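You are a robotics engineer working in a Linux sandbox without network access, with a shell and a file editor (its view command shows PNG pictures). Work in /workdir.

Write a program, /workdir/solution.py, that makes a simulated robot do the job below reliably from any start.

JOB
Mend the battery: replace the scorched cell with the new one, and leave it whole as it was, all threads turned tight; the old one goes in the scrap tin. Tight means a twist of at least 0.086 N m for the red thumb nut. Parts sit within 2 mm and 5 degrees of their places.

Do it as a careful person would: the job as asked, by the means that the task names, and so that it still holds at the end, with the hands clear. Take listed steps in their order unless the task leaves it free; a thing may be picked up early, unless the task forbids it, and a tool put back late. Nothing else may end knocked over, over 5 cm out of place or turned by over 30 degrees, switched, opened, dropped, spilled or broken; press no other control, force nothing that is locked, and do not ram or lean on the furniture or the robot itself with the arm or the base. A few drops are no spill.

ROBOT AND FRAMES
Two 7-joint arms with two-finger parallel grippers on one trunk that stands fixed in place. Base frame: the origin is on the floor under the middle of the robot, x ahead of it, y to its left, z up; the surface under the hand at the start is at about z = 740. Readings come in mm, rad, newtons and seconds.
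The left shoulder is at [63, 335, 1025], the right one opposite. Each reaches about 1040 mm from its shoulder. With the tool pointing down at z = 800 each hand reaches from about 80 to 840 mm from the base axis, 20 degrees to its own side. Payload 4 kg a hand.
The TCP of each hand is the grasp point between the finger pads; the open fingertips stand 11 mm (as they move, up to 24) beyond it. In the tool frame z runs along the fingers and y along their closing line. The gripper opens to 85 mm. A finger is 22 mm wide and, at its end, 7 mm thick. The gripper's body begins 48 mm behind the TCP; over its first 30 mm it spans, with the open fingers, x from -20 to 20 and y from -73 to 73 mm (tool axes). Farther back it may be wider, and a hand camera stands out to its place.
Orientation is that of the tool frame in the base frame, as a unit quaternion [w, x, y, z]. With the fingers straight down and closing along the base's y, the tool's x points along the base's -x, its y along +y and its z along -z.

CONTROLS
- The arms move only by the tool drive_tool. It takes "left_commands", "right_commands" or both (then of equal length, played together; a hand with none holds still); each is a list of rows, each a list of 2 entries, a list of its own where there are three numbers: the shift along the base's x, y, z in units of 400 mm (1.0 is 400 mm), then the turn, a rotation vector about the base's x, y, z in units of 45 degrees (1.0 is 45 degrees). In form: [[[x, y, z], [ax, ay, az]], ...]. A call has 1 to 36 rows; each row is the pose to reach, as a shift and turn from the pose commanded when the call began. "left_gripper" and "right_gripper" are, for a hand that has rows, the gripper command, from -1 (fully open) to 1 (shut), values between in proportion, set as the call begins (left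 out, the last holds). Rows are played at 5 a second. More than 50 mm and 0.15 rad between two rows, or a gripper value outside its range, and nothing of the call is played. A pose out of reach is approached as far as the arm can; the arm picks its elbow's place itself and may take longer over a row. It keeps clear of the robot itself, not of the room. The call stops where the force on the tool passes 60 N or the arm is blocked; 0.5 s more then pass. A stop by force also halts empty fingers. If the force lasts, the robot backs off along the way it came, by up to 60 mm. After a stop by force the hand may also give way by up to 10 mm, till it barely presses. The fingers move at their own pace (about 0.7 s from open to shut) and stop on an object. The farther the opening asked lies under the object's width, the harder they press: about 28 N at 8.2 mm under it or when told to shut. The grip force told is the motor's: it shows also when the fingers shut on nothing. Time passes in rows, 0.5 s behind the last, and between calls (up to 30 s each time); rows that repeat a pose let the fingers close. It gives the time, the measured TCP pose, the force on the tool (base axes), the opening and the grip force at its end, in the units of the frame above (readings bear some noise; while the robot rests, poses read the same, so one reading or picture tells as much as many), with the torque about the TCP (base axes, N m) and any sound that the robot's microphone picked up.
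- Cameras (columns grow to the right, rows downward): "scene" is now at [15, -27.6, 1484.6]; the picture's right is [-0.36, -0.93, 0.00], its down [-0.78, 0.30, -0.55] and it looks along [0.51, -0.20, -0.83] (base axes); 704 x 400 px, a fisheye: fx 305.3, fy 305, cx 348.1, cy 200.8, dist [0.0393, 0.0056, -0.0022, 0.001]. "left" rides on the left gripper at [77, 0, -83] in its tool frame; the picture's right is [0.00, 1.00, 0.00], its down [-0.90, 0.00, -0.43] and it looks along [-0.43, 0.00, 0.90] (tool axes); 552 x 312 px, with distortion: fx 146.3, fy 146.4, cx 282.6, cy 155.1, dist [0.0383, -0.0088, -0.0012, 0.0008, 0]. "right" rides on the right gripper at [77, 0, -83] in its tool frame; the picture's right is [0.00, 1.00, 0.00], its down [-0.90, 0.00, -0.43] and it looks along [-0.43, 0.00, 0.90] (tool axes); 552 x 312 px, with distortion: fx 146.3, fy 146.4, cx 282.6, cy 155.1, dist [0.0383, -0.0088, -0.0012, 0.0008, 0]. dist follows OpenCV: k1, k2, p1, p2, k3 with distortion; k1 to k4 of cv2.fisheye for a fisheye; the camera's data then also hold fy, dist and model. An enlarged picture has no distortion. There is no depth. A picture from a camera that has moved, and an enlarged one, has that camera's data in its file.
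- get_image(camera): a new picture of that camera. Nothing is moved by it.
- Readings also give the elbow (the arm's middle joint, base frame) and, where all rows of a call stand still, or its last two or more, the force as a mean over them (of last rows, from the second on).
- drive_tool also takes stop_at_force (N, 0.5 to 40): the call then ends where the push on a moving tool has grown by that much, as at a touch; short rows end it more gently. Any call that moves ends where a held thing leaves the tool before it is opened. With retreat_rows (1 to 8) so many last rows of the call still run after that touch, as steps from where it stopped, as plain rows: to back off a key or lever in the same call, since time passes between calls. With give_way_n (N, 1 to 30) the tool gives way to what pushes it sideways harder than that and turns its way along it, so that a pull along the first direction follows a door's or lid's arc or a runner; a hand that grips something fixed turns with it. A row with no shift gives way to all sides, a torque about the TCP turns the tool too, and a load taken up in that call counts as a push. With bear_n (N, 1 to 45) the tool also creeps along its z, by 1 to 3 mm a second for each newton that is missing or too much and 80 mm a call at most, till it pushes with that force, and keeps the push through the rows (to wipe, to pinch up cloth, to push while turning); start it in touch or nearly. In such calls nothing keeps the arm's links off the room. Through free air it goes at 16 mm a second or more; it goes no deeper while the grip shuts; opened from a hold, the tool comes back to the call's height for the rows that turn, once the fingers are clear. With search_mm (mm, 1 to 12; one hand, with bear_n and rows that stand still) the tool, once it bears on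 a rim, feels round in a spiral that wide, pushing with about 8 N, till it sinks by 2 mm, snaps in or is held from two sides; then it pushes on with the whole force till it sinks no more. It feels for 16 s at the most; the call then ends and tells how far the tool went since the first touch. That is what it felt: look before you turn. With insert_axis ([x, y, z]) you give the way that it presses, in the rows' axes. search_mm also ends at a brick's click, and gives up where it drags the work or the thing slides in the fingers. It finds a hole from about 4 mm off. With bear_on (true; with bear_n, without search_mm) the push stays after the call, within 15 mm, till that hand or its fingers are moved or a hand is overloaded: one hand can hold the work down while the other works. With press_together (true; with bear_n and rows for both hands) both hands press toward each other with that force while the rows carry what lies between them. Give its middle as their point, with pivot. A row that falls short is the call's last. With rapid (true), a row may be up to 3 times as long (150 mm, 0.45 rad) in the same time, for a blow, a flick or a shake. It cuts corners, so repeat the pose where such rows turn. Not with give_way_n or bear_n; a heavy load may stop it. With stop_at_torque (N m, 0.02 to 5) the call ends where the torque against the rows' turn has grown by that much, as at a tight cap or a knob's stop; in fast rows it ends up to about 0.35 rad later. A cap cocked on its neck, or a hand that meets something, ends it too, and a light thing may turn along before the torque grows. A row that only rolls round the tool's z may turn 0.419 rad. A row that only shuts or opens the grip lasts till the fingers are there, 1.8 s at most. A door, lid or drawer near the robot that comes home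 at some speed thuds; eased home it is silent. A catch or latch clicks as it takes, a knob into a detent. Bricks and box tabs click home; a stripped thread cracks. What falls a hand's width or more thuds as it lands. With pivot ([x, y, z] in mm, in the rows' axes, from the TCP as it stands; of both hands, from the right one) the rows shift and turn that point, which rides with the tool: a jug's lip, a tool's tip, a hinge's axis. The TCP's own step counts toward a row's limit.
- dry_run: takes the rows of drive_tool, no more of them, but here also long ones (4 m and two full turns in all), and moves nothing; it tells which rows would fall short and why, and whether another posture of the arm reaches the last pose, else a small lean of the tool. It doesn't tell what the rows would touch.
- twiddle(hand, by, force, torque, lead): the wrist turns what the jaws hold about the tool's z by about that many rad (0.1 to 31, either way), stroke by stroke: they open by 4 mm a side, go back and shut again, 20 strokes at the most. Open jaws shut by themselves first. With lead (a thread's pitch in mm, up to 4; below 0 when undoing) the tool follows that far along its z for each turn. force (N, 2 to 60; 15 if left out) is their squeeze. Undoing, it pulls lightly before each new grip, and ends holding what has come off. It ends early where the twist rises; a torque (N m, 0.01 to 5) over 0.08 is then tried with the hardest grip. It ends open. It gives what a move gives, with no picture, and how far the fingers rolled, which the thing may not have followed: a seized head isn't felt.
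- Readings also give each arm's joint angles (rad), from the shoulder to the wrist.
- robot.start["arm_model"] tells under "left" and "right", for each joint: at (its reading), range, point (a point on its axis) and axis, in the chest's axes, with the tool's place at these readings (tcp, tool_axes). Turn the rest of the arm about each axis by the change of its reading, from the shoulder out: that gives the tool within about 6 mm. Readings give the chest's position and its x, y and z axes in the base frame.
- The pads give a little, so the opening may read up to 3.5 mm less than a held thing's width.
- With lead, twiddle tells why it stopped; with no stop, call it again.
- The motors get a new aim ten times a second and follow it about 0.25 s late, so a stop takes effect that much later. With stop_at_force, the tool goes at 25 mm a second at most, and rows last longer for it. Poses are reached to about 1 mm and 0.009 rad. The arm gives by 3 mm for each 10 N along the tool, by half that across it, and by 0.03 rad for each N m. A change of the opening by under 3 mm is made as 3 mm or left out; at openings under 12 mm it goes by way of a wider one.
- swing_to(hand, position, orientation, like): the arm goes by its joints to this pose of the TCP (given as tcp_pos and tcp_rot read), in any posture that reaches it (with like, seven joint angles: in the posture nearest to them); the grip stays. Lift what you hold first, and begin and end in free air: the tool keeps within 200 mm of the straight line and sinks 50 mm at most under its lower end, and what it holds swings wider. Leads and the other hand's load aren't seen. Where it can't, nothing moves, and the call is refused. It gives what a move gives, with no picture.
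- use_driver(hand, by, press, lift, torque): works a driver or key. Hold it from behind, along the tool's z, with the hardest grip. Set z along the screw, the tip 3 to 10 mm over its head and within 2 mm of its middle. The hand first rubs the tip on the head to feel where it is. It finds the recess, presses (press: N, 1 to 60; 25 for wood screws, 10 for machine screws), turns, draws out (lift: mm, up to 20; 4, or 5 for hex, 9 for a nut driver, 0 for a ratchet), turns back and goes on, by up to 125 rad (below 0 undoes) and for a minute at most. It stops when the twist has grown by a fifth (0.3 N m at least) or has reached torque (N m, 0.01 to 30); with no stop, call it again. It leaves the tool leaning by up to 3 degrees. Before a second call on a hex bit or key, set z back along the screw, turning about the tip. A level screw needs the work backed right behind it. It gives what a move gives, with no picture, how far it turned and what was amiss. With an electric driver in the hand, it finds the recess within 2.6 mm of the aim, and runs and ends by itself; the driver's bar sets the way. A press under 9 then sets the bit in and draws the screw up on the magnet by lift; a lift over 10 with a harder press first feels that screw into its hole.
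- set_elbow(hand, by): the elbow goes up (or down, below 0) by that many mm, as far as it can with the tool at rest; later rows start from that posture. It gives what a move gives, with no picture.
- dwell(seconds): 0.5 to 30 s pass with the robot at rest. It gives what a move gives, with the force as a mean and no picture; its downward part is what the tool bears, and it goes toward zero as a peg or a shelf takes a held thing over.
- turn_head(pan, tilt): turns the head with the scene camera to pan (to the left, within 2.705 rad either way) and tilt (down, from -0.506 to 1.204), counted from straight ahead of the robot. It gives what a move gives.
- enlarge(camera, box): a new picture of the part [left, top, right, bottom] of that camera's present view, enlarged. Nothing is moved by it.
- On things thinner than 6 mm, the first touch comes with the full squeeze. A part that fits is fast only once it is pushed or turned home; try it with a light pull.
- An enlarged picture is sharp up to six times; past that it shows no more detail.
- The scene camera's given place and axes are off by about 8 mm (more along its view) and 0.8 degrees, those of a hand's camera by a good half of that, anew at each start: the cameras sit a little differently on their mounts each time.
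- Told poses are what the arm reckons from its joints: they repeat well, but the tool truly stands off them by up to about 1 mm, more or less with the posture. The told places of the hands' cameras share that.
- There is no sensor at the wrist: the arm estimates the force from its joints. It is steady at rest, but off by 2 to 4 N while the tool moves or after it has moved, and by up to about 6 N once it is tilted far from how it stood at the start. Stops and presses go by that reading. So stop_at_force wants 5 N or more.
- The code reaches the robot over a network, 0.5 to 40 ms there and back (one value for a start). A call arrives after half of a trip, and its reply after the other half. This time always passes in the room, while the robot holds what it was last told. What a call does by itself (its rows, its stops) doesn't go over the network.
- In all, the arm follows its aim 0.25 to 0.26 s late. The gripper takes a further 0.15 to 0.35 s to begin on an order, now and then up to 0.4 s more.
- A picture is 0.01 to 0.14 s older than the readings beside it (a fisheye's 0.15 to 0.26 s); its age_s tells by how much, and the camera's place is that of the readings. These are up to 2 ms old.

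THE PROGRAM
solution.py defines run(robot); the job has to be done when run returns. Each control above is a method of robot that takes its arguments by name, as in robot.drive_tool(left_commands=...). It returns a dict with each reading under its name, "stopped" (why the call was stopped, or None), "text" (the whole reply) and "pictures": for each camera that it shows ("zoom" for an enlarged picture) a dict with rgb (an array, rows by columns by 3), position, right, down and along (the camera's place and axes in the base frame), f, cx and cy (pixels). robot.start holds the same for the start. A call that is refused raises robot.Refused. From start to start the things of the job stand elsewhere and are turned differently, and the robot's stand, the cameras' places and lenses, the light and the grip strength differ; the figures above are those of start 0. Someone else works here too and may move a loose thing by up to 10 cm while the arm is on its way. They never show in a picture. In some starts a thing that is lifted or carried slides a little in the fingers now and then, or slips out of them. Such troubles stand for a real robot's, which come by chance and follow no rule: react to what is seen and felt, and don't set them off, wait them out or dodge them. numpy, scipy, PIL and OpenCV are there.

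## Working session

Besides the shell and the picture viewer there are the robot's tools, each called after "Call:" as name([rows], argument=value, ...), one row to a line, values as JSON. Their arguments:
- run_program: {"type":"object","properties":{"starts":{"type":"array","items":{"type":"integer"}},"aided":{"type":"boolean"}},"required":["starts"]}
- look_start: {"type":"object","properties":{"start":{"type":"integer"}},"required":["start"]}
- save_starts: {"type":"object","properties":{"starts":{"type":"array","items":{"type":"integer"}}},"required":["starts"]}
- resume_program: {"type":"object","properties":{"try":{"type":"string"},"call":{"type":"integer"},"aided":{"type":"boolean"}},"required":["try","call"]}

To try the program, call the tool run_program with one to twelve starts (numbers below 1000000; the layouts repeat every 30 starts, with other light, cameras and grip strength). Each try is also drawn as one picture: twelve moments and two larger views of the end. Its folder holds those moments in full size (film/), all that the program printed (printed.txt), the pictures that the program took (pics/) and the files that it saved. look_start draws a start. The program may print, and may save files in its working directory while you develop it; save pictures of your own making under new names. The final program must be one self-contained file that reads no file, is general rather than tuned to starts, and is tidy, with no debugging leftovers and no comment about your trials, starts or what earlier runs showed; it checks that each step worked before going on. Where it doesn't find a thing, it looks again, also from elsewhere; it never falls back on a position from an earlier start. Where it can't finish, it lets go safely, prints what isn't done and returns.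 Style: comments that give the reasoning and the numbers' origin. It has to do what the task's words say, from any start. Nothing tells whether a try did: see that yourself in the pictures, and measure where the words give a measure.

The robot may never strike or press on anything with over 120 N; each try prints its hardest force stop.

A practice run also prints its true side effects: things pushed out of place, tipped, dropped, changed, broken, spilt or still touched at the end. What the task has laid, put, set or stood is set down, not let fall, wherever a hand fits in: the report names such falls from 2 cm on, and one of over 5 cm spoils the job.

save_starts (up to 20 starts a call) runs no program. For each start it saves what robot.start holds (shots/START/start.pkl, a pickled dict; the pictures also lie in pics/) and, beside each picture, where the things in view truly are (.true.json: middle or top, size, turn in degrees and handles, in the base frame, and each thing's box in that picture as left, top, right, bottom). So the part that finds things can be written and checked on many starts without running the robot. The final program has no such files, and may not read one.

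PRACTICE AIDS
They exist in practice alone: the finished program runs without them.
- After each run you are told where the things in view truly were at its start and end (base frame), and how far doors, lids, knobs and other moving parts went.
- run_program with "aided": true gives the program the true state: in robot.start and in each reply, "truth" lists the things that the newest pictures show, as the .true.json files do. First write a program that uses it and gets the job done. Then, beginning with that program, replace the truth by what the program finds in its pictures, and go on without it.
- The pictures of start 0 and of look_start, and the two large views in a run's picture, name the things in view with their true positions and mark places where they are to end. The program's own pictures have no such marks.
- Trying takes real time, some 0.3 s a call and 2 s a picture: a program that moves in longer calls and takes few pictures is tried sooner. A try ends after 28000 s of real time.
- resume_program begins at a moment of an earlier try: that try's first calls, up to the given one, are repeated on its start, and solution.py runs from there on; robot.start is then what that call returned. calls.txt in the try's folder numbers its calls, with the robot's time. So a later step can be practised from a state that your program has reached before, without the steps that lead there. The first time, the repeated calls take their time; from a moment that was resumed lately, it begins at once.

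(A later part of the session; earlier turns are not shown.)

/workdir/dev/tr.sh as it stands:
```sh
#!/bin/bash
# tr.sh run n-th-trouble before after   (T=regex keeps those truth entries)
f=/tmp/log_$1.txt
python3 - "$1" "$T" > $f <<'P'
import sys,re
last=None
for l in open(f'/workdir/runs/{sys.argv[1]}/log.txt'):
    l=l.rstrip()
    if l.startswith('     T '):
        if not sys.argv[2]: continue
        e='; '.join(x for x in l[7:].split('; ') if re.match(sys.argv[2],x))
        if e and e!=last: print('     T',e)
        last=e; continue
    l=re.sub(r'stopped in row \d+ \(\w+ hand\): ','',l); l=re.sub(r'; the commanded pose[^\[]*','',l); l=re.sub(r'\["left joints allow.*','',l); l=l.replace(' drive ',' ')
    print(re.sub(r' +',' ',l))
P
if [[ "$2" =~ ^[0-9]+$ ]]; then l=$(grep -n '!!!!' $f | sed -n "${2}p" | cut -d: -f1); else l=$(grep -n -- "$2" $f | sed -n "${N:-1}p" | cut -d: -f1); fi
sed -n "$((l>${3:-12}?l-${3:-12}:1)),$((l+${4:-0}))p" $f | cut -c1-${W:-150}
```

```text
truly, at the start (base frame, mm): battery case middle [395.0, -475.0, 772.0], turned -53.0 degrees; battery case lid middle [395.0, -475.0, 797.0], turned -53.0 degrees; cell middle [481.0, -319.0, 759.0], turned -162.0 degrees; red thumb nut middle [358.0, -425.0, 793.0], turned -53.0 degrees; red thumb nut middle [432.0, -524.0, 793.0], turned -53.0 degrees; scrap tin top [550.0, -429.0, 754.0], turned 37.0 degrees; label middle [475.0, -140.0, 816.0], turned -90.0 degrees; label feeder middle [536.0, -140.0, 777.0], turned -90.0 degrees; mailer right lid wing middle [550.0, 0.0, 741.0], turned to 0.0 degrees (shut 90.0, open 0.0); mailer right back ear middle [462.0, -10.0, 741.0], turned to 0.0 degrees (shut 90.0, open 0.0); mailer lid middle [549.0, 100.0, 741.0], turned to -0.0 degrees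 (shut 90.0, open 0.0); mailer back wall middle [463.0, 100.0, 741.0], turned to -0.0 degrees (shut 90.0, open 0.0); mailer tuck flap middle [632.0, 100.0, 741.0], turned to -0.0 degrees (shut 90.0, open 0.0); mailer leaflet middle [786.0, 100.0, 873.0], turned -90.0 degrees; green kit board middle [443.0, -437.0, 748.0], turned -89.0 degrees; mailer right outer wall middle [375.0, -20.0, 741.0], turned to -0.0 degrees (shut 90.0, open 0.0)
truly, at the end (base frame, mm): battery case middle [396.0, -486.0, 772.0], turned -55.0 degrees; battery case lid middle [397.0, -486.0, 797.0], turned -55.0 degrees; cell middle [396.0, -486.0, 765.0], turned -55.0 degrees; red thumb nut middle [361.0, -435.0, 793.0], turned -178.0 degrees; red thumb nut middle [432.0, -537.0, 793.0], turned -131.0 degrees; scorched cell middle [550.0, -431.0, 763.0], turned -53.0 degrees; scrap tin top [550.0, -430.0, 754.0], turned 37.0 degrees; green kit board middle [443.0, -437.0, 748.0], turned -89.0 degrees; scrap tin middle [550.0, -430.0, 761.0], turned 37.0 degrees; mailer middle [375.0, 100.0, 741.0], turned -90.0 degrees; mailer back wall middle [463.0, 100.0, 741.0], turned to -0.0 degrees (shut 90.0, open 0.0); mailer front wall middle [287.0, 100.0, 741.0], turned to 0.0 degrees (shut 90.0, open 0.0); mailer right outer wall middle [375.0, -20.0, 741.0], turned to -0.0 degrees (shut 90.0, open 0.0); mailer left outer wall middle [375.0, 220.0, 741.0], turned to -0.0 degrees (shut 90.0, open 0.0); mailer right back ear middle [462.0, -10.0, 741.0], turned to 0.0 degrees (shut 90.0, open 0.0); mailer left back ear middle [462.0, 210.0, 741.0], turned to 0.0 degrees (shut 90.0, open 0.0)
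truly, parts that move: mailer right lid wing turns from 90 (shut) to 0 (open) degrees: 0 at the start, 0 to 0 on the way, 0 at the end; mailer right back ear turns from 90 (shut) to 0 (open) degrees: 0 at the start, 0 to 0 on the way, 0 at the end; mailer lid turns from 90 (shut) to 0 (open) degrees: -0 at the start, -0 to -0 on the way, -0 at the end; mailer back wall turns from 90 (shut) to 0 (open) degrees: -0 at the start, -0 to -0 on the way, -0 at the end; mailer tuck flap turns from 90 (shut) to 0 (open) degrees: -0 at the start, -0 to -0 on the way, -0 at the end; mailer right outer wall turns from 90 (shut) to 0 (open) degrees: -0 at the start, -0 to -0 on the way, -0 at the end; mailer front wall turns from 90 (shut) to 0 (open) degrees: 0 at the start, 0 to 0 on the way, 0 at the end; mailer left outer wall turns from 90 (shut) to 0 (open) degrees: -0 at the start, -0 to -0 on the way, -0 at the end
The battery is mended.

start 44: the program ran to its end; ended at 1132 s after 545 calls; force stops 0; side effects: none; picture: runs/026_start44/film.png
truly, at the start (base frame, mm): battery case middle [443.0, -513.0, 772.0], turned -72.0 degrees; battery case lid middle [443.0, -513.0, 797.0], turned -72.0 degrees; cell middle [488.0, -325.0, 759.0], turned 8.0 degrees; red thumb nut middle [424.0, -454.0, 793.0], turned -72.0 degrees; red thumb nut middle [462.0, -571.0, 793.0], turned -72.0 degrees; scrap tin top [583.0, -484.0, 754.0], turned -175.0 degrees; label middle [525.0, -190.0, 816.0], turned -90.0 degrees; mailer right wall top middle [425.0, -105.0, 741.0], turned to 0.0 degrees (shut 90.0, open 0.0); mailer right outer wall middle [425.0, -70.0, 741.0], turned to -0.0 degrees (shut 90.0, open 0.0); mailer right inner wall middle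 [425.0, -139.0, 741.0], turned to 0.0 degrees (shut 90.0, open 0.0); mailer right back ear middle [512.0, -60.0, 741.0], turned to 0.0 degrees (shut 90.0, open 0.0); label feeder middle [586.0, -190.0, 777.0], turned -90.0 degrees; microcontroller middle [425.0, -212.0, 748.0], turned -4.0 degrees; mailer right front ear middle [338.0, -60.0, 741.0], turned to -0.0 degrees (shut 90.0, open 0.0); mailer middle [425.0, 50.0, 741.0], turned -90.0 degrees; mailer back wall middle [513.0, 50.0, 741.0], turned to -0.0 degrees (shut 90.0, open 0.0)
truly, at the end (base frame, mm): battery case middle [441.0, -501.0, 772.0], turned -72.0 degrees; battery case lid middle [441.0, -501.0, 797.0], turned -72.0 degrees; cell middle [441.0, -501.0, 765.0], turned -72.0 degrees; red thumb nut middle [422.0, -442.0, 793.0], turned 166.0 degrees; red thumb nut middle [461.0, -560.0, 793.0], turned 172.0 degrees; scorched cell middle [581.0, -495.0, 763.0], turned -84.0 degrees; scrap tin top [583.0, -484.0, 754.0], turned -175.0 degrees; green kit board middle [505.0, -480.0, 748.0], turned -88.0 degrees; scrap tin middle [583.0, -484.0, 761.0], turned -175.0 degrees; mailer front wall middle [337.0, 50.0, 741.0], turned to 0.0 degrees (shut 90.0, open 0.0); mailer middle [425.0, 50.0, 741.0], turned -90.0 degrees; mailer left front ear middle [338.0, 160.0, 741.0], turned to -0.0 degrees (shut 90.0, open 0.0); mailer left outer wall middle [425.0, 170.0, 741.0], turned to -0.0 degrees (shut 90.0, open 0.0); mailer left wall top middle [425.0, 205.0, 741.0], turned to 0.0 degrees (shut 90.0, open 0.0); mailer back wall middle [513.0, 50.0, 741.0], turned to -0.0 degrees (shut 90.0, open 0.0); mailer left inner wall middle [425.0, 239.0, 741.0], turned to 0.0 degrees (shut 90.0, open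 0.0)
truly, parts that move: mailer right wall top turns from 90 (shut) to 0 (open) degrees: 0 at the start, 0 to 0 on the way, 0 at the end; mailer right outer wall turns from 90 (shut) to 0 (open) degrees: -0 at the start, -0 to -0 on the way, -0 at the end; mailer right inner wall turns from 90 (shut) to 0 (open) degrees: 0 at the start, 0 to 0 on the way, 0 at the end; mailer right back ear turns from 90 (shut) to 0 (open) degrees: 0 at the start, 0 to 0 on the way, 0 at the end; mailer right front ear turns from 90 (shut) to 0 (open) degrees: -0 at the start, -0 to -0 on the way, -0 at the end; mailer back wall turns from 90 (shut) to 0 (open) degrees: -0 at the start, -0 to -0 on the way, -0 at the end; mailer front wall turns from 90 (shut) to 0 (open) degrees: 0 at the start, 0 to 0 on the way, 0 at the end; mailer left front ear turns from 90 (shut) to 0 (open) degrees: -0 at the start, -0 to -0 on the way, -0 at the end
The battery is mended.

start 53: the program ran to its end; ended at 507 s after 318 calls; force stops 1, the hardest at 63 N; side effects: none; picture: runs/026_start53/film.png
truly, at the start (base frame, mm): battery case middle [410.0, -428.0, 772.0], turned -141.0 degrees; battery case lid middle [410.0, -428.0, 797.0], turned -141.0 degrees; cell middle [361.0, -565.0, 759.0], turned -43.0 degrees; red thumb nut middle [459.0, -389.0, 793.0], turned -141.0 degrees; red thumb nut middle [362.0, -467.0, 793.0], turned -141.0 degrees; scrap tin top [439.0, -625.0, 754.0], turned -111.0 degrees; label middle [525.0, -240.0, 816.0], turned -90.0 degrees; mailer back wall middle [513.0, 0.0, 741.0], turned to -0.0 degrees (shut 90.0, open 0.0); mailer lid middle [599.0, 0.0, 741.0], turned to -0.0 degrees (shut 90.0, open 0.0); mailer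 right back ear middle [512.0, -110.0, 741.0], turned to 0.0 degrees (shut 90.0, open 0.0); mailer right lid wing middle [600.0, -100.0, 741.0], turned to 0.0 degrees (shut 90.0, open 0.0); green kit board middle [443.0, -509.0, 748.0], turned -96.0 degrees; mailer middle [425.0, 0.0, 741.0], turned -90.0 degrees; label feeder middle [586.0, -240.0, 777.0], turned -90.0 degrees; mailer right outer wall middle [425.0, -120.0, 741.0], turned to -0.0 degrees (shut 90.0, open 0.0); mailer tuck flap middle [682.0, 0.0, 741.0], turned to -0.0 degrees (shut 90.0, open 0.0)
truly, at the end (base frame, mm): battery case middle [426.0, -419.0, 772.0], turned -133.0 degrees; battery case lid middle [426.0, -419.0, 797.0], turned -133.0 degrees; cell middle [362.0, -566.0, 759.0], turned -43.0 degrees; red thumb nut middle [351.0, -359.0, 756.0], turned 101.0 degrees; red thumb nut middle [552.0, -471.0, 756.0], turned 85.0 degrees; scrap tin top [439.0, -625.0, 754.0], turned -111.0 degrees; scrap tin middle [439.0, -625.0, 761.0], turned -111.0 degrees; green kit board middle [443.0, -509.0, 748.0], turned -96.0 degrees; mailer left front ear middle [338.0, 110.0, 741.0], turned to -0.0 degrees (shut 90.0, open 0.0); mailer left outer wall middle [425.0, 120.0, 741.0], turned to -0.0 degrees (shut 90.0, open 0.0); mailer left wall top middle [425.0, 155.0, 741.0], turned to 0.0 degrees (shut 90.0, open 0.0); mailer left inner wall middle [425.0, 189.0, 741.0], turned to 0.0 degrees (shut 90.0, open 0.0); mailer front wall middle [337.0, 0.0, 741.0], turned to 0.0 degrees (shut 90.0, open 0.0); mailer middle [425.0, 0.0, 741.0], turned -90.0 degrees; mailer left back ear middle [512.0, 110.0, 741.0], turned to 0.0 degrees (shut 90.0, open 0.0); mailer back wall middle [513.0, 0.0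, 741.0], turned to -0.0 degrees (shut 90.0, open 0.0)
truly, parts that move: mailer back wall turns from 90 (shut) to 0 (open) degrees: -0 at the start, -0 to -0 on the way, -0 at the end; mailer lid turns from 90 (shut) to 0 (open) degrees: -0 at the start, -0 to -0 on the way, -0 at the end; mailer right back ear turns from 90 (shut) to 0 (open) degrees: 0 at the start, 0 to 0 on the way, 0 at the end; mailer right lid wing turns from 90 (shut) to 0 (open) degrees: 0 at the start, 0 to 0 on the way, 0 at the end; mailer right outer wall turns from 90 (shut) to 0 (open) degrees: -0 at the start, -0 to -0 on the way, -0 at the end; mailer tuck flap turns from 90 (shut) to 0 (open) degrees: -0 at the start, -0 to -0 on the way, -0 at the end; mailer left front ear turns from 90 (shut) to 0 (open) degrees: -0 at the start, -0 to -0 on the way, -0 at the end; mailer left outer wall turns from 90 (shut) to 0 (open) degrees: -0 at the start, -0 to -0 on the way, -0 at the end
take off the lid: it slipped out of the fingers
take off the lid: the right hand did not arrive: out of reach
take off the lid: the right hand did not arrive: out of reach
take off the lid: the right hand did not arrive: stopped in row 2 (right hand): the force on the tool passed its limit at 63 N (the readings are from after the stop); the commanded pose is now the measured one
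take off the lid: the right hand did not arrive: out of reach
Not done: take off the lid; take off the clamp bar; put the scorched cell in the tin; fit the new cell; put on the clamp bar; put on the lid; screw on the left nut; screw on the right nut; take the hands clear

start 15: the program ran to its end; ended at 1141 s after 569 calls; force stops 0; side effects: none; picture: runs/026_start15/film.png
truly, at the start (base frame, mm): battery case middle [383.0, -532.0, 772.0], turned -80.0 degrees; battery case lid middle [383.0, -532.0, 797.0], turned -80.0 degrees; cell middle [514.0, -366.0, 759.0], turned 148.0 degrees; red thumb nut middle [372.0, -471.0, 793.0], turned -80.0 degrees; red thumb nut middle [393.0, -593.0, 793.0], turned -80.0 degrees; scrap tin top [530.0, -506.0, 754.0], turned -154.0 degrees; mailer right front ear middle [338.0, -60.0, 741.0], turned to -0.0 degrees (shut 90.0, open 0.0); mailer right outer wall middle [425.0, -70.0, 741.0], turned to -0.0 degrees (shut 90.0, open 0.0); mailer front wall middle [337.0, 50.0, 741.0], turned to 0.0 degrees (shut 90.0, open 0.0); mailer middle [425.0, 50.0, 741.0], turned -90.0 degrees; mailer right wall top middle [425.0, -105.0, 741.0], turned to 0.0 degrees (shut 90.0, open 0.0); mailer right inner wall middle [425.0, -139.0, 741.0], turned to 0.0 degrees (shut 90.0, open 0.0); label middle [525.0, -190.0, 816.0], turned -90.0 degrees; mailer right back ear middle [512.0, -60.0, 741.0], turned to 0.0 degrees (shut 90.0, open 0.0); mailer back wall middle [513.0, 50.0, 741.0], turned to -0.0 degrees (shut 90.0, open 0.0); mailer left front ear middle [338.0, 160.0, 741.0], turned to -0.0 degrees (shut 90.0, open 0.0)
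truly, at the end (base frame, mm): battery case middle [391.0, -532.0, 772.0], turned -80.0 degrees; battery case lid middle [392.0, -533.0, 797.0], turned -81.0 degrees; cell middle [391.0, -532.0, 765.0], turned -80.0 degrees; red thumb nut middle [381.0, -471.0, 793.0], turned -178.0 degrees; red thumb nut middle [402.0, -593.0, 793.0], turned 163.0 degrees; scorched cell middle [531.0, -507.0, 763.0], turned -61.0 degrees; scrap tin top [530.0, -506.0, 754.0], turned -153.0 degrees; green kit board middle [457.0, -464.0, 748.0], turned -100.0 degrees; scrap tin middle [530.0, -506.0, 761.0], turned -153.0 degrees; mailer front wall middle [337.0, 50.0, 741.0], turned to 0.0 degrees (shut 90.0, open 0.0); mailer left front ear middle [338.0, 160.0, 741.0], turned to -0.0 degrees (shut 90.0, open 0.0); mailer middle [425.0, 50.0, 741.0], turned -90.0 degrees; mailer left outer wall middle [425.0, 170.0, 741.0], turned to -0.0 degrees (shut 90.0, open 0.0); mailer left wall top middle [425.0, 205.0, 741.0], turned to 0.0 degrees (shut 90.0, open 0.0); label middle [525.0, -190.0, 816.0], turned -90.0 degrees; mailer back wall middle [513.0, 50.0, 741.0], turned to -0.0 degrees (shut 90.0, open 0.0)
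truly, parts that move: mailer right front ear turns from 90 (shut) to 0 (open) degrees: -0 at the start, -0 to -0 on the way, -0 at the end; mailer right outer wall turns from 90 (shut) to 0 (open) degrees: -0 at the start, -0 to -0 on the way, -0 at the end; mailer front wall turns from 90 (shut) to 0 (open) degrees: 0 at the start, 0 to 0 on the way, 0 at the end; mailer right wall top turns from 90 (shut) to 0 (open) degrees: 0 at the start, 0 to 0 on the way, 0 at the end; mailer right inner wall turns from 90 (shut) to 0 (open) degrees: 0 at the start, 0 to 0 on the way, 0 at the end; mailer right back ear turns from 90 (shut) to 0 (open) degrees: 0 at the start, 0 to 0 on the way, 0 at the end; mailer back wall turns from 90 (shut) to 0 (open) degrees: -0 at the start, -0 to -0 on the way, -0 at the end; mailer left front ear turns from 90 (shut) to 0 (open) degrees: -0 at the start, -0 to -0 on the way, -0 at the end
fit the new cell: something is in the fingers' way
The battery is mended.

start 16: the program ran to its end; ended at 1138 s after 557 calls; force stops 0; side effects: none; picture: runs/026_start16/film.png
truly, at the start (base frame, mm): battery case middle [367.0, -554.0, 772.0], turned -81.0 degrees; battery case lid middle [367.0, -554.0, 797.0], turned -81.0 degrees; cell middle [527.0, -454.0, 759.0], turned 164.0 degrees; red thumb nut middle [358.0, -492.0, 793.0], turned -81.0 degrees; red thumb nut middle [377.0, -615.0, 793.0], turned -81.0 degrees; scrap tin top [509.0, -602.0, 754.0], turned -85.0 degrees; green kit board middle [399.0, -512.0, 748.0], turned -85.0 degrees; scrap tin middle [509.0, -602.0, 761.0], turned -85.0 degrees; mailer middle [375.0, 0.0, 741.0], turned -90.0 degrees; label middle [475.0, -240.0, 816.0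], turned -90.0 degrees; mailer right outer wall middle [375.0, -120.0, 741.0], turned to -0.0 degrees (shut 90.0, open 0.0); mailer front wall middle [287.0, 0.0, 741.0], turned to 0.0 degrees (shut 90.0, open 0.0); mailer back wall middle [463.0, 0.0, 741.0], turned to -0.0 degrees (shut 90.0, open 0.0); mailer right front ear middle [288.0, -110.0, 741.0], turned to -0.0 degrees (shut 90.0, open 0.0); mailer right back ear middle [462.0, -110.0, 741.0], turned to 0.0 degrees (shut 90.0, open 0.0); mailer right wall top middle [375.0, -155.0, 741.0], turned to 0.0 degrees (shut 90.0, open 0.0)
truly, at the end (base frame, mm): battery case middle [355.0, -559.0, 772.0], turned -87.0 degrees; battery case lid middle [354.0, -559.0, 797.0], turned -87.0 degrees; cell middle [355.0, -559.0, 765.0], turned -87.0 degrees; red thumb nut middle [352.0, -497.0, 793.0], turned 143.0 degrees; red thumb nut middle [357.0, -621.0, 793.0], turned 157.0 degrees; scorched cell middle [510.0, -605.0, 763.0], turned -175.0 degrees; scrap tin top [508.0, -602.0, 754.0], turned -84.0 degrees; green kit board middle [400.0, -512.0, 748.0], turned -85.0 degrees; scrap tin middle [508.0, -602.0, 761.0], turned -84.0 degrees; mailer left outer wall middle [375.0, 120.0, 741.0], turned to -0.0 degrees (shut 90.0, open 0.0); mailer left wall top middle [375.0, 155.0, 741.0], turned to 0.0 degrees (shut 90.0, open 0.0); mailer left back ear middle [462.0, 110.0, 741.0], turned to 0.0 degrees (shut 90.0, open 0.0); mailer left front ear middle [288.0, 110.0, 741.0], turned to -0.0 degrees (shut 90.0, open 0.0); mailer left inner wall middle [375.0, 189.0, 741.0], turned to 0.0 degrees (shut 90.0, open 0.0); mailer middle [375.0, 0.0, 741.0], turned -90.0 degrees; mailer front wall middle [287.0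, 0.0, 741.0], turned to 0.0 degrees (shut 90.0, open 0.0)
truly, parts that move: mailer right outer wall turns from 90 (shut) to 0 (open) degrees: -0 at the start, -0 to -0 on the way, -0 at the end; mailer front wall turns from 90 (shut) to 0 (open) degrees: 0 at the start, 0 to 0 on the way, 0 at the end; mailer back wall turns from 90 (shut) to 0 (open) degrees: -0 at the start, -0 to -0 on the way, -0 at the end; mailer right front ear turns from 90 (shut) to 0 (open) degrees: -0 at the start, -0 to -0 on the way, -0 at the end; mailer right back ear turns from 90 (shut) to 0 (open) degrees: 0 at the start, 0 to 0 on the way, 0 at the end; mailer right wall top turns from 90 (shut) to 0 (open) degrees: 0 at the start, 0 to 0 on the way, 0 at the end; mailer left outer wall turns from 90 (shut) to 0 (open) degrees: -0 at the start, -0 to -0 on the way, -0 at the end; mailer left wall top turns from 90 (shut) to 0 (open) degrees: 0 at the start, 0 to 0 on the way, 0 at the end
put on the lid: something is in the fingers' way
The battery is mended.

start 17: the program ran to its end; ended at 1008 s after 562 calls; force stops 0; side effects: parcel controller was pushed out of place; battery case leaflet is still touched; picture: runs/026_start17/film.png
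truly, at the start (base frame, mm): battery case middle [495.0, -547.0, 772.0], turned -81.0 degrees; battery case lid middle [495.0, -547.0, 797.0], turned -81.0 degrees; cell middle [600.0, -539.0, 759.0], turned 2.0 degrees; red thumb nut middle [486.0, -485.0, 793.0], turned -81.0 degrees; red thumb nut middle [504.0, -608.0, 793.0], turned -81.0 degrees; scrap tin top [482.0, -364.0, 754.0], turned 32.0 degrees; green kit board middle [549.0, -499.0, 748.0], turned -89.0 degrees; scrap tin middle [482.0, -364.0, 761.0], turned 32.0 degrees; mailer front wall middle [387.0, 0.0, 741.0], turned to 0.0 degrees (shut 90.0, open 0.0); mailer right front ear middle [388.0, -110.0, 741.0], turned to -0.0 degrees (shut 90.0, open 0.0); mailer middle [475.0, 0.0, 741.0], turned -90.0 degrees; mailer right outer wall middle [475.0, -120.0, 741.0], turned to -0.0 degrees (shut 90.0, open 0.0); mailer right wall top middle [475.0, -155.0, 741.0], turned to 0.0 degrees (shut 90.0, open 0.0); mailer left front ear middle [388.0, 110.0, 741.0], turned to -0.0 degrees (shut 90.0, open 0.0); mailer right inner wall middle [475.0, -189.0, 741.0], turned to 0.0 degrees (shut 90.0, open 0.0); label middle [575.0, -240.0, 816.0], turned -90.0 degrees
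truly, at the end (base frame, mm): battery case middle [603.0, -458.0, 774.0], turned -84.0 degrees; battery case lid middle [603.0, -459.0, 799.0], turned -84.0 degrees; cell middle [603.0, -458.0, 767.0], turned -83.0 degrees; red thumb nut middle [596.0, -398.0, 798.0], turned 170.0 degrees; red thumb nut middle [608.0, -521.0, 797.0], turned 82.0 degrees; scorched cell middle [475.0, -527.0, 763.0], turned -97.0 degrees; scrap tin top [478.0, -519.0, 754.0], turned -7.0 degrees; battery leaflet middle [840.0, -453.0, 873.0], turned -92.0 degrees; green kit board middle [557.0, -514.0, 748.0], turned -92.0 degrees; label feeder middle [636.0, -240.0, 777.0], turned -90.0 degrees; label middle [575.0, -240.0, 816.0], turned -90.0 degrees; scrap tin middle [478.0, -519.0, 761.0], turned -7.0 degrees; mailer left front ear middle [393.0, 141.0, 742.0], turned to 0.0 degrees (shut 90.0, open 0.0); mailer front wall middle [390.0, 31.0, 742.0], turned to 0.0 degrees (shut 90.0, open 0.0); mailer left outer wall middle [480.0, 149.0, 742.0], turned to 0.0 degrees (shut 90.0, open 0.0); mailer middle [477.0, 29.0, 742.0], turned -91.0 degrees
truly, parts that move: mailer front wall turns from 90 (shut) to 0 (open) degrees: 0 at the start, 0 to 0 on the way, 0 at the end; mailer right front ear turns from 90 (shut) to 0 (open) degrees: -0 at the start, -0 to -0 on the way, 0 at the end; mailer right outer wall turns from 90 (shut) to 0 (open) degrees: -0 at the start, -0 to -0 on the way, 0 at the end; mailer right wall top turns from 90 (shut) to 0 (open) degrees: 0 at the start, 0 to 0 on the way, -0 at the end; mailer left front ear turns from 90 (shut) to 0 (open) degrees: -0 at the start, -0 to -0 on the way, 0 at the end; mailer right inner wall turns from 90 (shut)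 to 0 (open) degrees: 0 at the start, 0 to 0 on the way, -0 at the end; mailer left outer wall turns from 90 (shut) to 0 (open) degrees: -0 at the start, -0 to -0 on the way, 0 at the end; mailer left wall top turns from 90 (shut) to 0 (open) degrees: 0 at the start, 0 to 0 on the way, 0 at the end
screw on the right nut: it slipped out of the fingers
screw on the right nut: the right hand did not arrive: out of reach
screw on the right nut: the right hand did not arrive: out of reach
screw on the right nut: the right hand did not arrive: out of reach
screw on the right nut: the right hand did not arrive: out of reach
Not done: screw on the right nut; take the hands clear

start 19: the program ran to its end; ended at 1105 s after 536 calls; force stops 0; side effects: none; picture: runs/026_start19/film.png
truly, at the start (base frame, mm): battery case middle [389.0, -516.0, 772.0], turned -63.0 degrees; battery case lid middle [389.0, -516.0, 797.0], turned -63.0 degrees; cell middle [498.0, -559.0, 759.0], turned -177.0 degrees; red thumb nut middle [361.0, -461.0, 793.0], turned -63.0 degrees; red thumb nut middle [418.0, -571.0, 793.0], turned -63.0 degrees; scrap tin top [587.0, -515.0, 754.0], turned -117.0 degrees; green kit board middle [449.0, -493.0, 748.0], turned -81.0 degrees; scrap tin middle [587.0, -515.0, 761.0], turned -117.0 degrees; label middle [525.0, -190.0, 816.0], turned -90.0 degrees; mailer right outer wall middle [425.0, -70.0, 741.0], turned to -0.0 degrees (shut 90.0, open 0.0); mailer right wall top middle [425.0, -105.0, 741.0], turned to 0.0 degrees (shut 90.0, open 0.0); mailer right back ear middle [512.0, -60.0, 741.0], turned to 0.0 degrees (shut 90.0, open 0.0); mailer right inner wall middle [425.0, -139.0, 741.0], turned to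 0.0 degrees (shut 90.0, open 0.0); label feeder middle [586.0, -190.0, 777.0], turned -90.0 degrees; mailer middle [425.0, 50.0, 741.0], turned -90.0 degrees; mailer right front ear middle [338.0, -60.0, 741.0], turned to -0.0 degrees (shut 90.0, open 0.0)
truly, at the end (base frame, mm): battery case middle [391.0, -512.0, 772.0], turned -70.0 degrees; battery case lid middle [391.0, -512.0, 797.0], turned -70.0 degrees; cell middle [391.0, -512.0, 765.0], turned -70.0 degrees; red thumb nut middle [370.0, -454.0, 793.0], turned 172.0 degrees; red thumb nut middle [411.0, -571.0, 793.0], turned 142.0 degrees; scorched cell middle [586.0, -514.0, 763.0], turned 153.0 degrees; scrap tin top [586.0, -514.0, 754.0], turned -116.0 degrees; green kit board middle [449.0, -494.0, 748.0], turned -81.0 degrees; scrap tin middle [586.0, -514.0, 761.0], turned -116.0 degrees; mailer front wall middle [337.0, 50.0, 741.0], turned to 0.0 degrees (shut 90.0, open 0.0); mailer middle [425.0, 50.0, 741.0], turned -90.0 degrees; mailer left front ear middle [338.0, 160.0, 741.0], turned to -0.0 degrees (shut 90.0, open 0.0); mailer left outer wall middle [425.0, 170.0, 741.0], turned to -0.0 degrees (shut 90.0, open 0.0); mailer left wall top middle [425.0, 205.0, 741.0], turned to 0.0 degrees (shut 90.0, open 0.0); mailer back wall middle [513.0, 50.0, 741.0], turned to -0.0 degrees (shut 90.0, open 0.0); mailer left inner wall middle [425.0, 239.0, 741.0], turned to 0.0 degrees (shut 90.0, open 0.0)
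truly, parts that move: mailer right outer wall turns from 90 (shut) to 0 (open) degrees: -0 at the start, -0 to -0 on the way, -0 at the end; mailer right wall top turns from 90 (shut) to 0 (open) degrees: 0 at the start, 0 to 0 on the way, 0 at the end; mailer right back ear turns from 90 (shut) to 0 (open) degrees: 0 at the start, 0 to 0 on the way, 0 at the end; mailer right inner wall turns from 90 (shut) to 0 (open) degrees: 0 at the start, 0 to 0 on the way, 0 at the end; mailer right front ear turns from 90 (shut) to 0 (open) degrees: -0 at the start, -0 to -0 on the way, -0 at the end; mailer front wall turns from 90 (shut) to 0 (open) degrees: 0 at the start, 0 to 0 on the way, 0 at the end; mailer left front ear turns from 90 (shut) to 0 (open) degrees: -0 at the start, -0 to -0 on the way, -0 at the end; mailer left outer wall turns from 90 (shut) to 0 (open) degrees: -0 at the start, -0 to -0 on the way, -0 at the end
The battery is mended.

start 20: the program ran to its end; ended at 1258 s after 627 calls; force stops 0; side effects: none; picture: runs/026_start20/film.png
truly, at the start (base frame, mm): battery case middle [431.0, -407.0, 772.0], turned -95.0 degrees; battery case lid middle [431.0, -407.0, 797.0], turned -95.0 degrees; cell middle [449.0, -602.0, 759.0], turned 34.0 degrees; red thumb nut middle [436.0, -345.0, 793.0], turned -95.0 degrees; red thumb nut middle [425.0, -469.0, 793.0], turned -95.0 degrees; scrap tin top [592.0, -448.0, 754.0], turned 119.0 degrees; mailer right front ear middle [338.0, -60.0, 741.0], turned to -0.0 degrees (shut 90.0, open 0.0); mailer right outer wall middle [425.0, -70.0, 741.0], turned to -0.0 degrees (shut 90.0, open 0.0); mailer right wall top middle [425.0, -105.0, 741.0], turned to 0.0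 degrees (shut 90.0, open 0.0); mailer front wall middle [337.0, 50.0, 741.0], turned to 0.0 degrees (shut 90.0, open 0.0); mailer middle [425.0, 50.0, 741.0], turned -90.0 degrees; label middle [525.0, -190.0, 816.0], turned -90.0 degrees; mailer right inner wall middle [425.0, -139.0, 741.0], turned to 0.0 degrees (shut 90.0, open 0.0); mailer right back ear middle [512.0, -60.0, 741.0], turned to 0.0 degrees (shut 90.0, open 0.0); green kit board middle [471.0, -451.0, 748.0], turned -91.0 degrees; mailer back wall middle [513.0, 50.0, 741.0], turned to -0.0 degrees (shut 90.0, open 0.0)
truly, at the end (base frame, mm): battery case middle [416.0, -407.0, 772.0], turned -101.0 degrees; battery case lid middle [415.0, -408.0, 797.0], turned -101.0 degrees; cell middle [416.0, -407.0, 765.0], turned -101.0 degrees; red thumb nut middle [428.0, -346.0, 793.0], turned 142.0 degrees; red thumb nut middle [404.0, -468.0, 793.0], turned -173.0 degrees; scorched cell middle [591.0, -449.0, 763.0], turned -150.0 degrees; scrap tin top [591.0, -448.0, 754.0], turned 119.0 degrees; green kit board middle [471.0, -451.0, 748.0], turned -91.0 degrees; scrap tin middle [591.0, -448.0, 761.0], turned 119.0 degrees; mailer front wall middle [337.0, 50.0, 741.0], turned to 0.0 degrees (shut 90.0, open 0.0); mailer middle [425.0, 50.0, 741.0], turned -90.0 degrees; mailer left front ear middle [338.0, 160.0, 741.0], turned to -0.0 degrees (shut 90.0, open 0.0); mailer left outer wall middle [425.0, 170.0, 741.0], turned to -0.0 degrees (shut 90.0, open 0.0); label middle [525.0, -190.0, 816.0], turned -90.0 degrees; mailer left wall top middle [425.0, 205.0, 741.0], turned to 0.0 degrees (shut 90.0, open 0.0); mailer back wall middle [513.0, 50.0, 741.0], turned to -0.0 degrees (shut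 90.0, open 0.0)
truly, parts that move: mailer right front ear turns from 90 (shut) to 0 (open) degrees: -0 at the start, -0 to -0 on the way, -0 at the end; mailer right outer wall turns from 90 (shut) to 0 (open) degrees: -0 at the start, -0 to -0 on the way, -0 at the end; mailer right wall top turns from 90 (shut) to 0 (open) degrees: 0 at the start, 0 to 0 on the way, 0 at the end; mailer front wall turns from 90 (shut) to 0 (open) degrees: 0 at the start, 0 to 0 on the way, 0 at the end; mailer right inner wall turns from 90 (shut) to 0 (open) degrees: 0 at the start, 0 to 0 on the way, 0 at the end; mailer right back ear turns from 90 (shut) to 0 (open) degrees: 0 at the start, 0 to 0 on the way, 0 at the end; mailer back wall turns from 90 (shut) to 0 (open) degrees: -0 at the start, -0 to -0 on the way, -0 at the end; mailer left front ear turns from 90 (shut) to 0 (open) degrees: -0 at the start, -0 to -0 on the way, -0 at the end
fit the new cell: it slipped out of the fingers
screw on the left nut: the fingers did not close on the left nut
The battery is mended.

start 21: the program ran to its end; ended at 1154 s after 571 calls; force stops 0; side effects: none; picture: runs/026_start21/film.png
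truly, at the start (base frame, mm): battery case middle [431.0, -534.0, 772.0], turned -82.0 degrees; battery case lid middle [431.0, -534.0, 797.0], turned -82.0 degrees; cell middle [419.0, -401.0, 759.0], turned 72.0 degrees; red thumb nut middle [422.0, -473.0, 793.0], turned -82.0 degrees; red thumb nut middle [440.0, -595.0, 793.0], turned -82.0 degrees; scrap tin top [592.0, -481.0, 754.0], turned -147.0 degrees; label middle [525.0, -190.0, 816.0], turned -90.0 degrees; green kit board middle [462.0, -467.0, 748.0], turned -97.0 degrees; mailer right wall top middle [425.0, -105.0, 741.0], turned to 0.0 degrees (shut 90.0, open 0.0); mailer right outer wall middle [425.0, -70.0, 741.0], turned to -0.0 degrees (shut 90.0, open 0.0); scrap tin middle [592.0, -481.0, 761.0], turned -147.0 degrees; mailer right inner wall middle [425.0, -139.0, 741.0], turned to 0.0 degrees (shut 90.0, open 0.0); mailer right back ear middle [512.0, -60.0, 741.0], turned to 0.0 degrees (shut 90.0, open 0.0); label feeder middle [586.0, -190.0, 777.0], turned -90.0 degrees; microcontroller middle [425.0, -212.0, 748.0], turned -4.0 degrees; mailer right front ear middle [338.0, -60.0, 741.0], turned to -0.0 degrees (shut 90.0, open 0.0)
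truly, at the end (base frame, mm): battery case middle [430.0, -515.0, 772.0], turned -80.0 degrees; battery case lid middle [430.0, -514.0, 797.0], turned -81.0 degrees; cell middle [430.0, -515.0, 765.0], turned -80.0 degrees; red thumb nut middle [419.0, -454.0, 793.0], turned -173.0 degrees; red thumb nut middle [440.0, -576.0, 793.0], turned 174.0 degrees; scorched cell middle [595.0, -483.0, 763.0], turned -58.0 degrees; scrap tin top [592.0, -481.0, 754.0], turned -147.0 degrees; green kit board middle [462.0, -467.0, 748.0], turned -97.0 degrees; scrap tin middle [592.0, -481.0, 761.0], turned -147.0 degrees; mailer front wall middle [337.0, 50.0, 741.0], turned to 0.0 degrees (shut 90.0, open 0.0); mailer middle [425.0, 50.0, 741.0], turned -90.0 degrees; mailer left front ear middle [338.0, 160.0, 741.0], turned to -0.0 degrees (shut 90.0, open 0.0); mailer left outer wall middle [425.0, 170.0, 741.0], turned to -0.0 degrees (shut 90.0, open 0.0); mailer left wall top middle [425.0, 205.0, 741.0], turned to 0.0 degrees (shut 90.0, open 0.0); label middle [525.0, -190.0, 816.0], turned -90.0 degrees; mailer back wall middle [513.0, 50.0, 741.0], turned to -0.0 degrees (shut 90.0, open 0.0)
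truly, parts that move: mailer right wall top turns from 90 (shut) to 0 (open) degrees: 0 at the start, 0 to 0 on the way, 0 at the end; mailer right outer wall turns from 90 (shut) to 0 (open) degrees: -0 at the start, -0 to -0 on the way, -0 at the end; mailer right inner wall turns from 90 (shut) to 0 (open) degrees: 0 at the start, 0 to 0 on the way, 0 at the end; mailer right back ear turns from 90 (shut) to 0 (open) degrees: 0 at the start, 0 to 0 on the way, 0 at the end; mailer right front ear turns from 90 (shut) to 0 (open) degrees: -0 at the start, -0 to -0 on the way, -0 at the end; mailer front wall turns from 90 (shut) to 0 (open) degrees: 0 at the start, 0 to 0 on the way, 0 at the end; mailer left front ear turns from 90 (shut) to 0 (open) degrees: -0 at the start, -0 to -0 on the way, -0 at the end; mailer left outer wall turns from 90 (shut) to 0 (open) degrees: -0 at the start, -0 to -0 on the way, -0 at the end
The battery is mended.
```

```bash
cd /workdir && W=170 T='lid|case' dev/tr.sh 026_start53 1 10 50 | grep -v '^ *fit board'
```

```text
 < find 425.6 -418.3 750.0 y-133.5 t0.0
 > parking lid
 < parking 502.0 -530.0 750.0 y-43.5 t0.0
 > pick lid 425.6 -418.3 783.0 y-133.5 t0.0
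 238 402s r 426.3 -417.8 856.3 y46.3 t0.3 w26.8 F [ 0.6 -0.1 0.1] j7 -96 ey -296
 239 403s r 425.1 -418.9 824.6 y46.7 t0.1 w26.8 F [1.9 2.4 2.8] j7 -93 ey -301 g9.0
 240 405s r 425.8 -418.2 814.8 y46.7 t0.3 w26.8 F [1.1 1.5 0.8] j7 -92 ey -300 g9.0
 241 406s r 425.9 -418.2 814.9 y46.7 t0.3 w13.9 F [1.3 1.5 0.7] j7 -92 ey -300
     T case 426 -419 772 y-133 t0; lid 426 -419 797 y-133 t0
 242 409s r 426.0 -417.8 839.8 y46.8 t0.3 w0.0 F [-0.3 2.3 1.1] j7 -95 ey -295 STOP the held thing left the tool
!!!! TROUBLE 242 pick it slipped out of the fingers
 > free_hands
 243 410s r 426.0 -417.8 839.8 y46.7 t0.3 w26.8 F [-0.3 2.3 1.1] j7 -95 ey -296
 244 411s r 425.9 -417.9 856.3 y46.8 t0.3 w26.8 F [1.1 2.5 0. ] j7 -96 ey -294
 > unbrace
==== 4 take off the lid attempt 1 call 244 t 411.4
 > survey
 245 413s r 484.3 -406.6 1019.8 y90.0 t0.1 w85.2 F [0.8 2.5 1.3] j7 -70 ey -310
 247 415s r 484.2 -547.4 1019.5 y89.9 t0.1 w85.2 F [0.2 1.6 0.6] j7 -51 ey -359
 > find case
 249 417s r 425.9 -418.2 856.5 y46.5 t0.3 w85.2 F [0.3 1.5 2.4] j7 -96 ey -291
 fit case [250] 462.5 -447.3 750.0 y-96.3 t0.0 d [-4.4 46.8 0. ] q0.05
 > survey
 251 419s r 442.5 -407.2 1020.6 y90.2 t0.5 w85.2 F [-1.2 2.9 1.1] j7 -69 ey -313
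 253 421s r 442.1 -547.4 1018.7 y89.9 t0.3 w85.2 F [0.1 1.9 1.5] j7 -48 ey -350
 255 423s r 442.4 -507.3 856.6 y89.9 t0.3 w85.2 F [1.6 2.4 1.8] j7 -45 ey -349
 256 426s r 442.8 -507.8 856.1 y9.9 t0.0 w85.2 F [1.4 1.9 3. ] j7 -110 ey -294
 257 428s r 491.9 -726.2 855.4 y9.4 t1.0 w83.2 F [-7. 19.8 5.5] j7 -103 ey -451
 258 429s r 491.1 -726.5 857.2 y10.1 t0.4 w81.1 F [-11.1 34.3 8.7] j7 -102 ey -455
!!!! TROUBLE 258 find the right hand did not arrive: out of reach
 > free_hands
 > unbrace
==== 4 take off the lid attempt 2 call 258 t 428.8
 > survey
 259 431s r 442.7 -526.0 1019.0 y10.8 t1.0 w85.2 F [0.1 2.8 1.9] j7 -119 ey -302
 260 432s r 442.2 -507.9 1020.2 y9.9 t0.5 w85.2 F [-0.7 -0.4 1.6] j7 -123 ey -290
 261 435s r 442.6 -507.2 1020.1 y90.2 t0.3 w85.2 F [1.1 0.4 1.1] j7 -52 ey -327
 262 436s r 402.3 -407.0 1020.3 y90.0 t0.3 w85.2 F [ 0.4 -0.7 0.9] j7 -71 ey -316
 264 438s r 401.6 -548.2 1019.5 y90.0 t0.3 w85.2 F [-0.1 1.8 2. ] j7 -44 ey -337
 > find case
 266 441s r 425.8 -418.2 856.0 y46.5 t0.2 w85.2 F [-0.1 1.1 2.8] j7 -90 ey -270
 fit case [267] 428.1 -413.8 750.0 y-133.5 t0.0 d [-5. -1.2 0. ] q0.12
 > survey
 268 443s r 482.4 -406.9 1020.3 y89.6 t0.4 w85.2 F [-0.1 3.6 -1. ] j7 -67 ey -291
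 270 444s r 481.8 -547.0 1019.4 y90.2 t0.1 w85.2 F [-0.3 3.2 1.7] j7 -46 ey -341
 272 448s r 269.5 -344.2 856.5 y90.2 t0.2 w85.2 F [0.2 2.1 1.3] j7 -73 ey -305
 fit case [273] 259.2 -342.4 750.0 y-92.5 t0.0 d [ -1.6 -10.8 0. ] q0.08
 274 450s r 444.1 -507.6 855.7 y90.2 t0.2 w85.2 F [-1. 2.2 1.4] j7 -43 ey -347
 275 451s r 443.5 -508.0 856.1 y94.9 t0.0 w85.2 F [ 0.4 1.9 -0.1] j7 -39 ey -350
 276 453s r 395.8 -708.1 851.7 y96.0 t3.2 w85.2 F [ 0.9 28.8 -2.6] j7 -17 ey -462
 277 454s r 393.3 -704.3 855.2 y96.6 t1.4 w85.2 F [ 4.6 47.5 -3.1] j7 -17 ey -466
!!!! TROUBLE 277 find the right hand did not arrive: out of reach
 > free_hands
 > unbrace
==== 4 take off the lid attempt 3 call 277 t 453.9
 > survey
 278 456s r 438.4 -542.4 1025.8 y94.1 t2.9 w85.2 F [-0.3 -0.5 2.5] j7 -43 ey -359
```

```bash
cd /workdir && W=170 T='nut|case' dev/tr.sh 026_start17 1 22 45
```

```text
 > survey
     T case 509 -326 816 y-88 t47; nut 507 -268 785 y171 t47; nut 510 -350 879 y113 t47
 487 919s r 509.8 -348.4 899.7 y90.0 t0.2 w21.6 F [-0.9 0.1 -3.6] j7 -72 ey -276
     T case 514 -413 818 y-94 t43; nut 517 -353 791 y167 t43; nut 511 -440 879 y111 t43
 489 920s r 510.6 -439.2 900.3 y90.0 t0.2 w21.2 F [-0.7 2.3 -3.1] j7 -61 ey -316
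     T case 514 -507 820 y-95 t39; nut 518 -446 798 y165 t39; nut 510 -539 879 y109 t39
 491 922s r 510.2 -538.3 899.9 y90.0 t0.2 w21.2 F [-2.4 0.2 -3.2] j7 -50 ey -367
     T case 514 -507 820 y-95 t39; nut 518 -446 798 y165 t39; nut 510 -540 879 y109 t39
 fit board [488, 490, 492] 549.9 -498.3 750.0 y1.2 t0.0 d [1. 0.9 0. ] q0.56
     T case 534 -297 787 y-89 t22; nut 533 -231 783 y167 t22; nut 535 -344 835 y106 t22
 493 924s r 535.6 -342.3 854.9 y90.0 t0.3 w21.2 F [-0.8 0.9 -2. ] j7 -71 ey -270
 fit lid [494] 518.0 -345.4 783.0 y-160.8 t0.0 d [18.1 -2.9 0. ] q0.04
     T case 475 -304 791 y-118 t22; nut 502 -244 790 y141 t22; nut 448 -346 836 y106 t22
 495 926s r 448.2 -344.0 856.5 y90.0 t0.3 w21.2 F [ 0.7 -0.4 -2.1] j7 -70 ey -275
 fit lid [496] 448.0 -344.0 783.0 y-45.0 t0.0 d [0. 0. 0.] q0.00
     T case 666 -451 798 y-42 t16; nut 620 -404 805 y-150 t16; nut 710 -484 835 y105 t16
 497 928s r 710.0 -482.8 856.3 y89.9 t0.5 w21.2 F [-1.5 1.4 -0.8] j7 -67 ey -371
     T case 666 -450 798 y-42 t16; nut 620 -404 805 y-150 t16; nut 710 -484 835 y105 t16
 fit lid [498] 699.3 -482.3 783.0 y-83.4 t0.0 d [ 0.3 -10.7 0. ] q0.01
 > survey
     T case 603 -458 774 y-84 t4; nut 596 -398 798 y170 t4; nut 608 -521 797 y82 t4
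 499 930s r 609.9 -369.8 892.0 y90.2 t0.3 w0.0 F [-1.7 -0.3 0.3] j7 -71 ey -281 STOP the held thing left the tool['heard: thud']
!!!! TROUBLE 499 survey it slipped out of the fingers
 > free_hands
 > unbrace
==== 11 screw on the right nut attempt 1 call 499 t 929.8
 > start_nut right nut
 > find right nut
 500 931s r 609.8 -370.3 856.3 y90.2 t0.3 w40.0 F [ 0.7 -0.9 0.8] j7 -70 ey -280
 fit right nut [501] 589.1 -380.8 750.0 y-90.1 t0.0 d [ 10.8 -20.8 0. ] q0.23
 > survey
 502 933s r 550.0 -398.3 1020.5 y89.6 t0.3 w85.1 F [-0.2 0.1 0.4] j7 -70 ey -299
 504 935s r 550.1 -538.3 1019.6 y89.7 t0.3 w85.1 F [0.3 0.3 1.2] j7 -55 ey -364
 fit board [503, 505] 557.0 -514.9 750.0 y-1.7 t0.0 d [-0.2 -0.7 0. ] q0.82
 506 938s r 602.2 -388.4 855.5 y0.2 t0.3 w40.0 F [-1.4 0.3 0.1] j7 -145 ey -229
 507 940s r set_e 602.0 -387.8 856.1 y0.2 t0.3 w40.0 F [-0.1 -0.7 1.1] j7 -162 ey -315 ['right hand out of reach, approached as far as the arm can: row 1']
 fit right nut [508] 615.6 -391.2 750.0 y180.0 t0.0 d [-13.6 3.2 0. ] q0.19
 509 942s r 615.7 -528.5 855.8 y0.3 t0.2 w40.0 F [-1.4 -1.6 -0.3] j7 -149 ey -392
 fit right nut [510] 624.7 -522.8 750.0 y180.0 t0.0 d [-8.7 -5.2 0. ] q0.16
 511 944s r 731.5 -597.4 855.7 y-0.2 t0.4 w40.0 F [-1.8 -0.1 1.7] j7 -158 ey -483 ['right hand out of reach, approached as far as the arm can: row 4 (row 4: joint 4 at it
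 512 945s r 732.5 -598.1 855.2 y-0.2 t0.5 w40.0 F [ 0.2 -0.7 0.8] j7 -158 ey -485 ['right hand out of reach, approached as far as the arm can: row 1 (row 1: joint 4 at it
!!!! TROUBLE 512 find the right hand did not arrive: out of reach
 > free_hands
 > unbrace
==== 11 screw on the right nut attempt 2 call 512 t 945.0
 > start_nut right nut
 > find right nut
 513 948s r 610.1 -369.9 856.2 y90.1 t0.2 w40.0 F [-0.8 1.5 0.2] j7 -83 ey -344
 fit right nut [514] 587.8 -383.3 750.0 y-90.1 t0.0 d [ 13.3 -22. 0. ] q0.28
 515 949s r 587.7 -383.8 855.8 y89.6 t0.3 w40.0 F [ 0.3 0.8 -0.5] j7 -82 ey -351
 fit right nut [516] 598.1 -383.0 750.0 y-90.1 t0.0 d [-0.3 10.3 0. ] q0.27
 517 950s r 598.4 -382.9 855.6 y90.2 t0.4 w40.0 F [-1.3 1.2 -0.6] j7 -81 ey -351
 fit right nut [518] 596.0 -383.2 750.0 y-90.1 t0.0 d [ 0.2 -2.1 0. ] q0.28
 > survey
 519 952s r 516.5 -415.0 1020.9 y90.2 t0.2 w85.1 F [-0.3 0.6 0.7] j7 -77 ey -353
 521 954s r 517.3 -555.3 1019.4 y89.8 t0.2 w85.1 F [0.5 1.4 0.1] j7 -61 ey -410
 fit board [520, 522] 557.9 -515.3 750.0 y-2.2 t0.0 d [ 0.8 -1.2 0. ] q0.71
 523 957s r 620.2 -525.4 856.2 y-0.5 t0.3 w40.5 F [-0.4 -0.1 1.2] j7 -147 ey -374
 fit right nut [524] 629.4 -518.7 750.0 y180.0 t0.0 d [-9.4 -7.3 0. ] q0.26
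 525 958s r 629.0 -518.6 856.0 y0.2 t0.4 w40.5 F [-0.6 -1.3 -1. ] j7 -147 ey -371
 fit right nut [526] 627.9 -521.8 750.0 y180.0 t0.0 d [1.6 3.1 0. ] q0.26
 527 960s r 627.9 -521.8 856.3 y0.2 t0.5 w40.5 F [-0.7 -0.4 1.4] j7 -147 ey -371
 fit right nut [528] 627.3 -521.4 750.0 y180.0 t0.0 d [ 0.5 -0.4 0. ] q0.24
 529 961s r 608.1 -386.1 856.1 y-0.2 t0.3 w40.5 F [-0.8 0.3 1.6] j7 -158 ey -288
 fit right nut [530] 613.9 -391.3 750.0 y180.0 t0.0 d [-5.9 5.3 0. ] q0.19
 531 963s r 557.9 -515.6 855.5 y-0.1 t0.4 w40.5 F [-0.5 -0.8 0.1] j7 -143 ey -363
 532 967s r 558.0 -515.2 856.0 y134.8 t0.1 w40.5 F [-0.4 0.9 1.4] j7 -30 ey -454
 533 969s r 768.0 -478.2 857.2 y135.0 t0.5 w40.5 F [-1.5 -0.7 2.8] j7 -33 ey -421 ['right hand out of reach, approached as far as the arm can: row 7 (row 7: joint 4 at it
```

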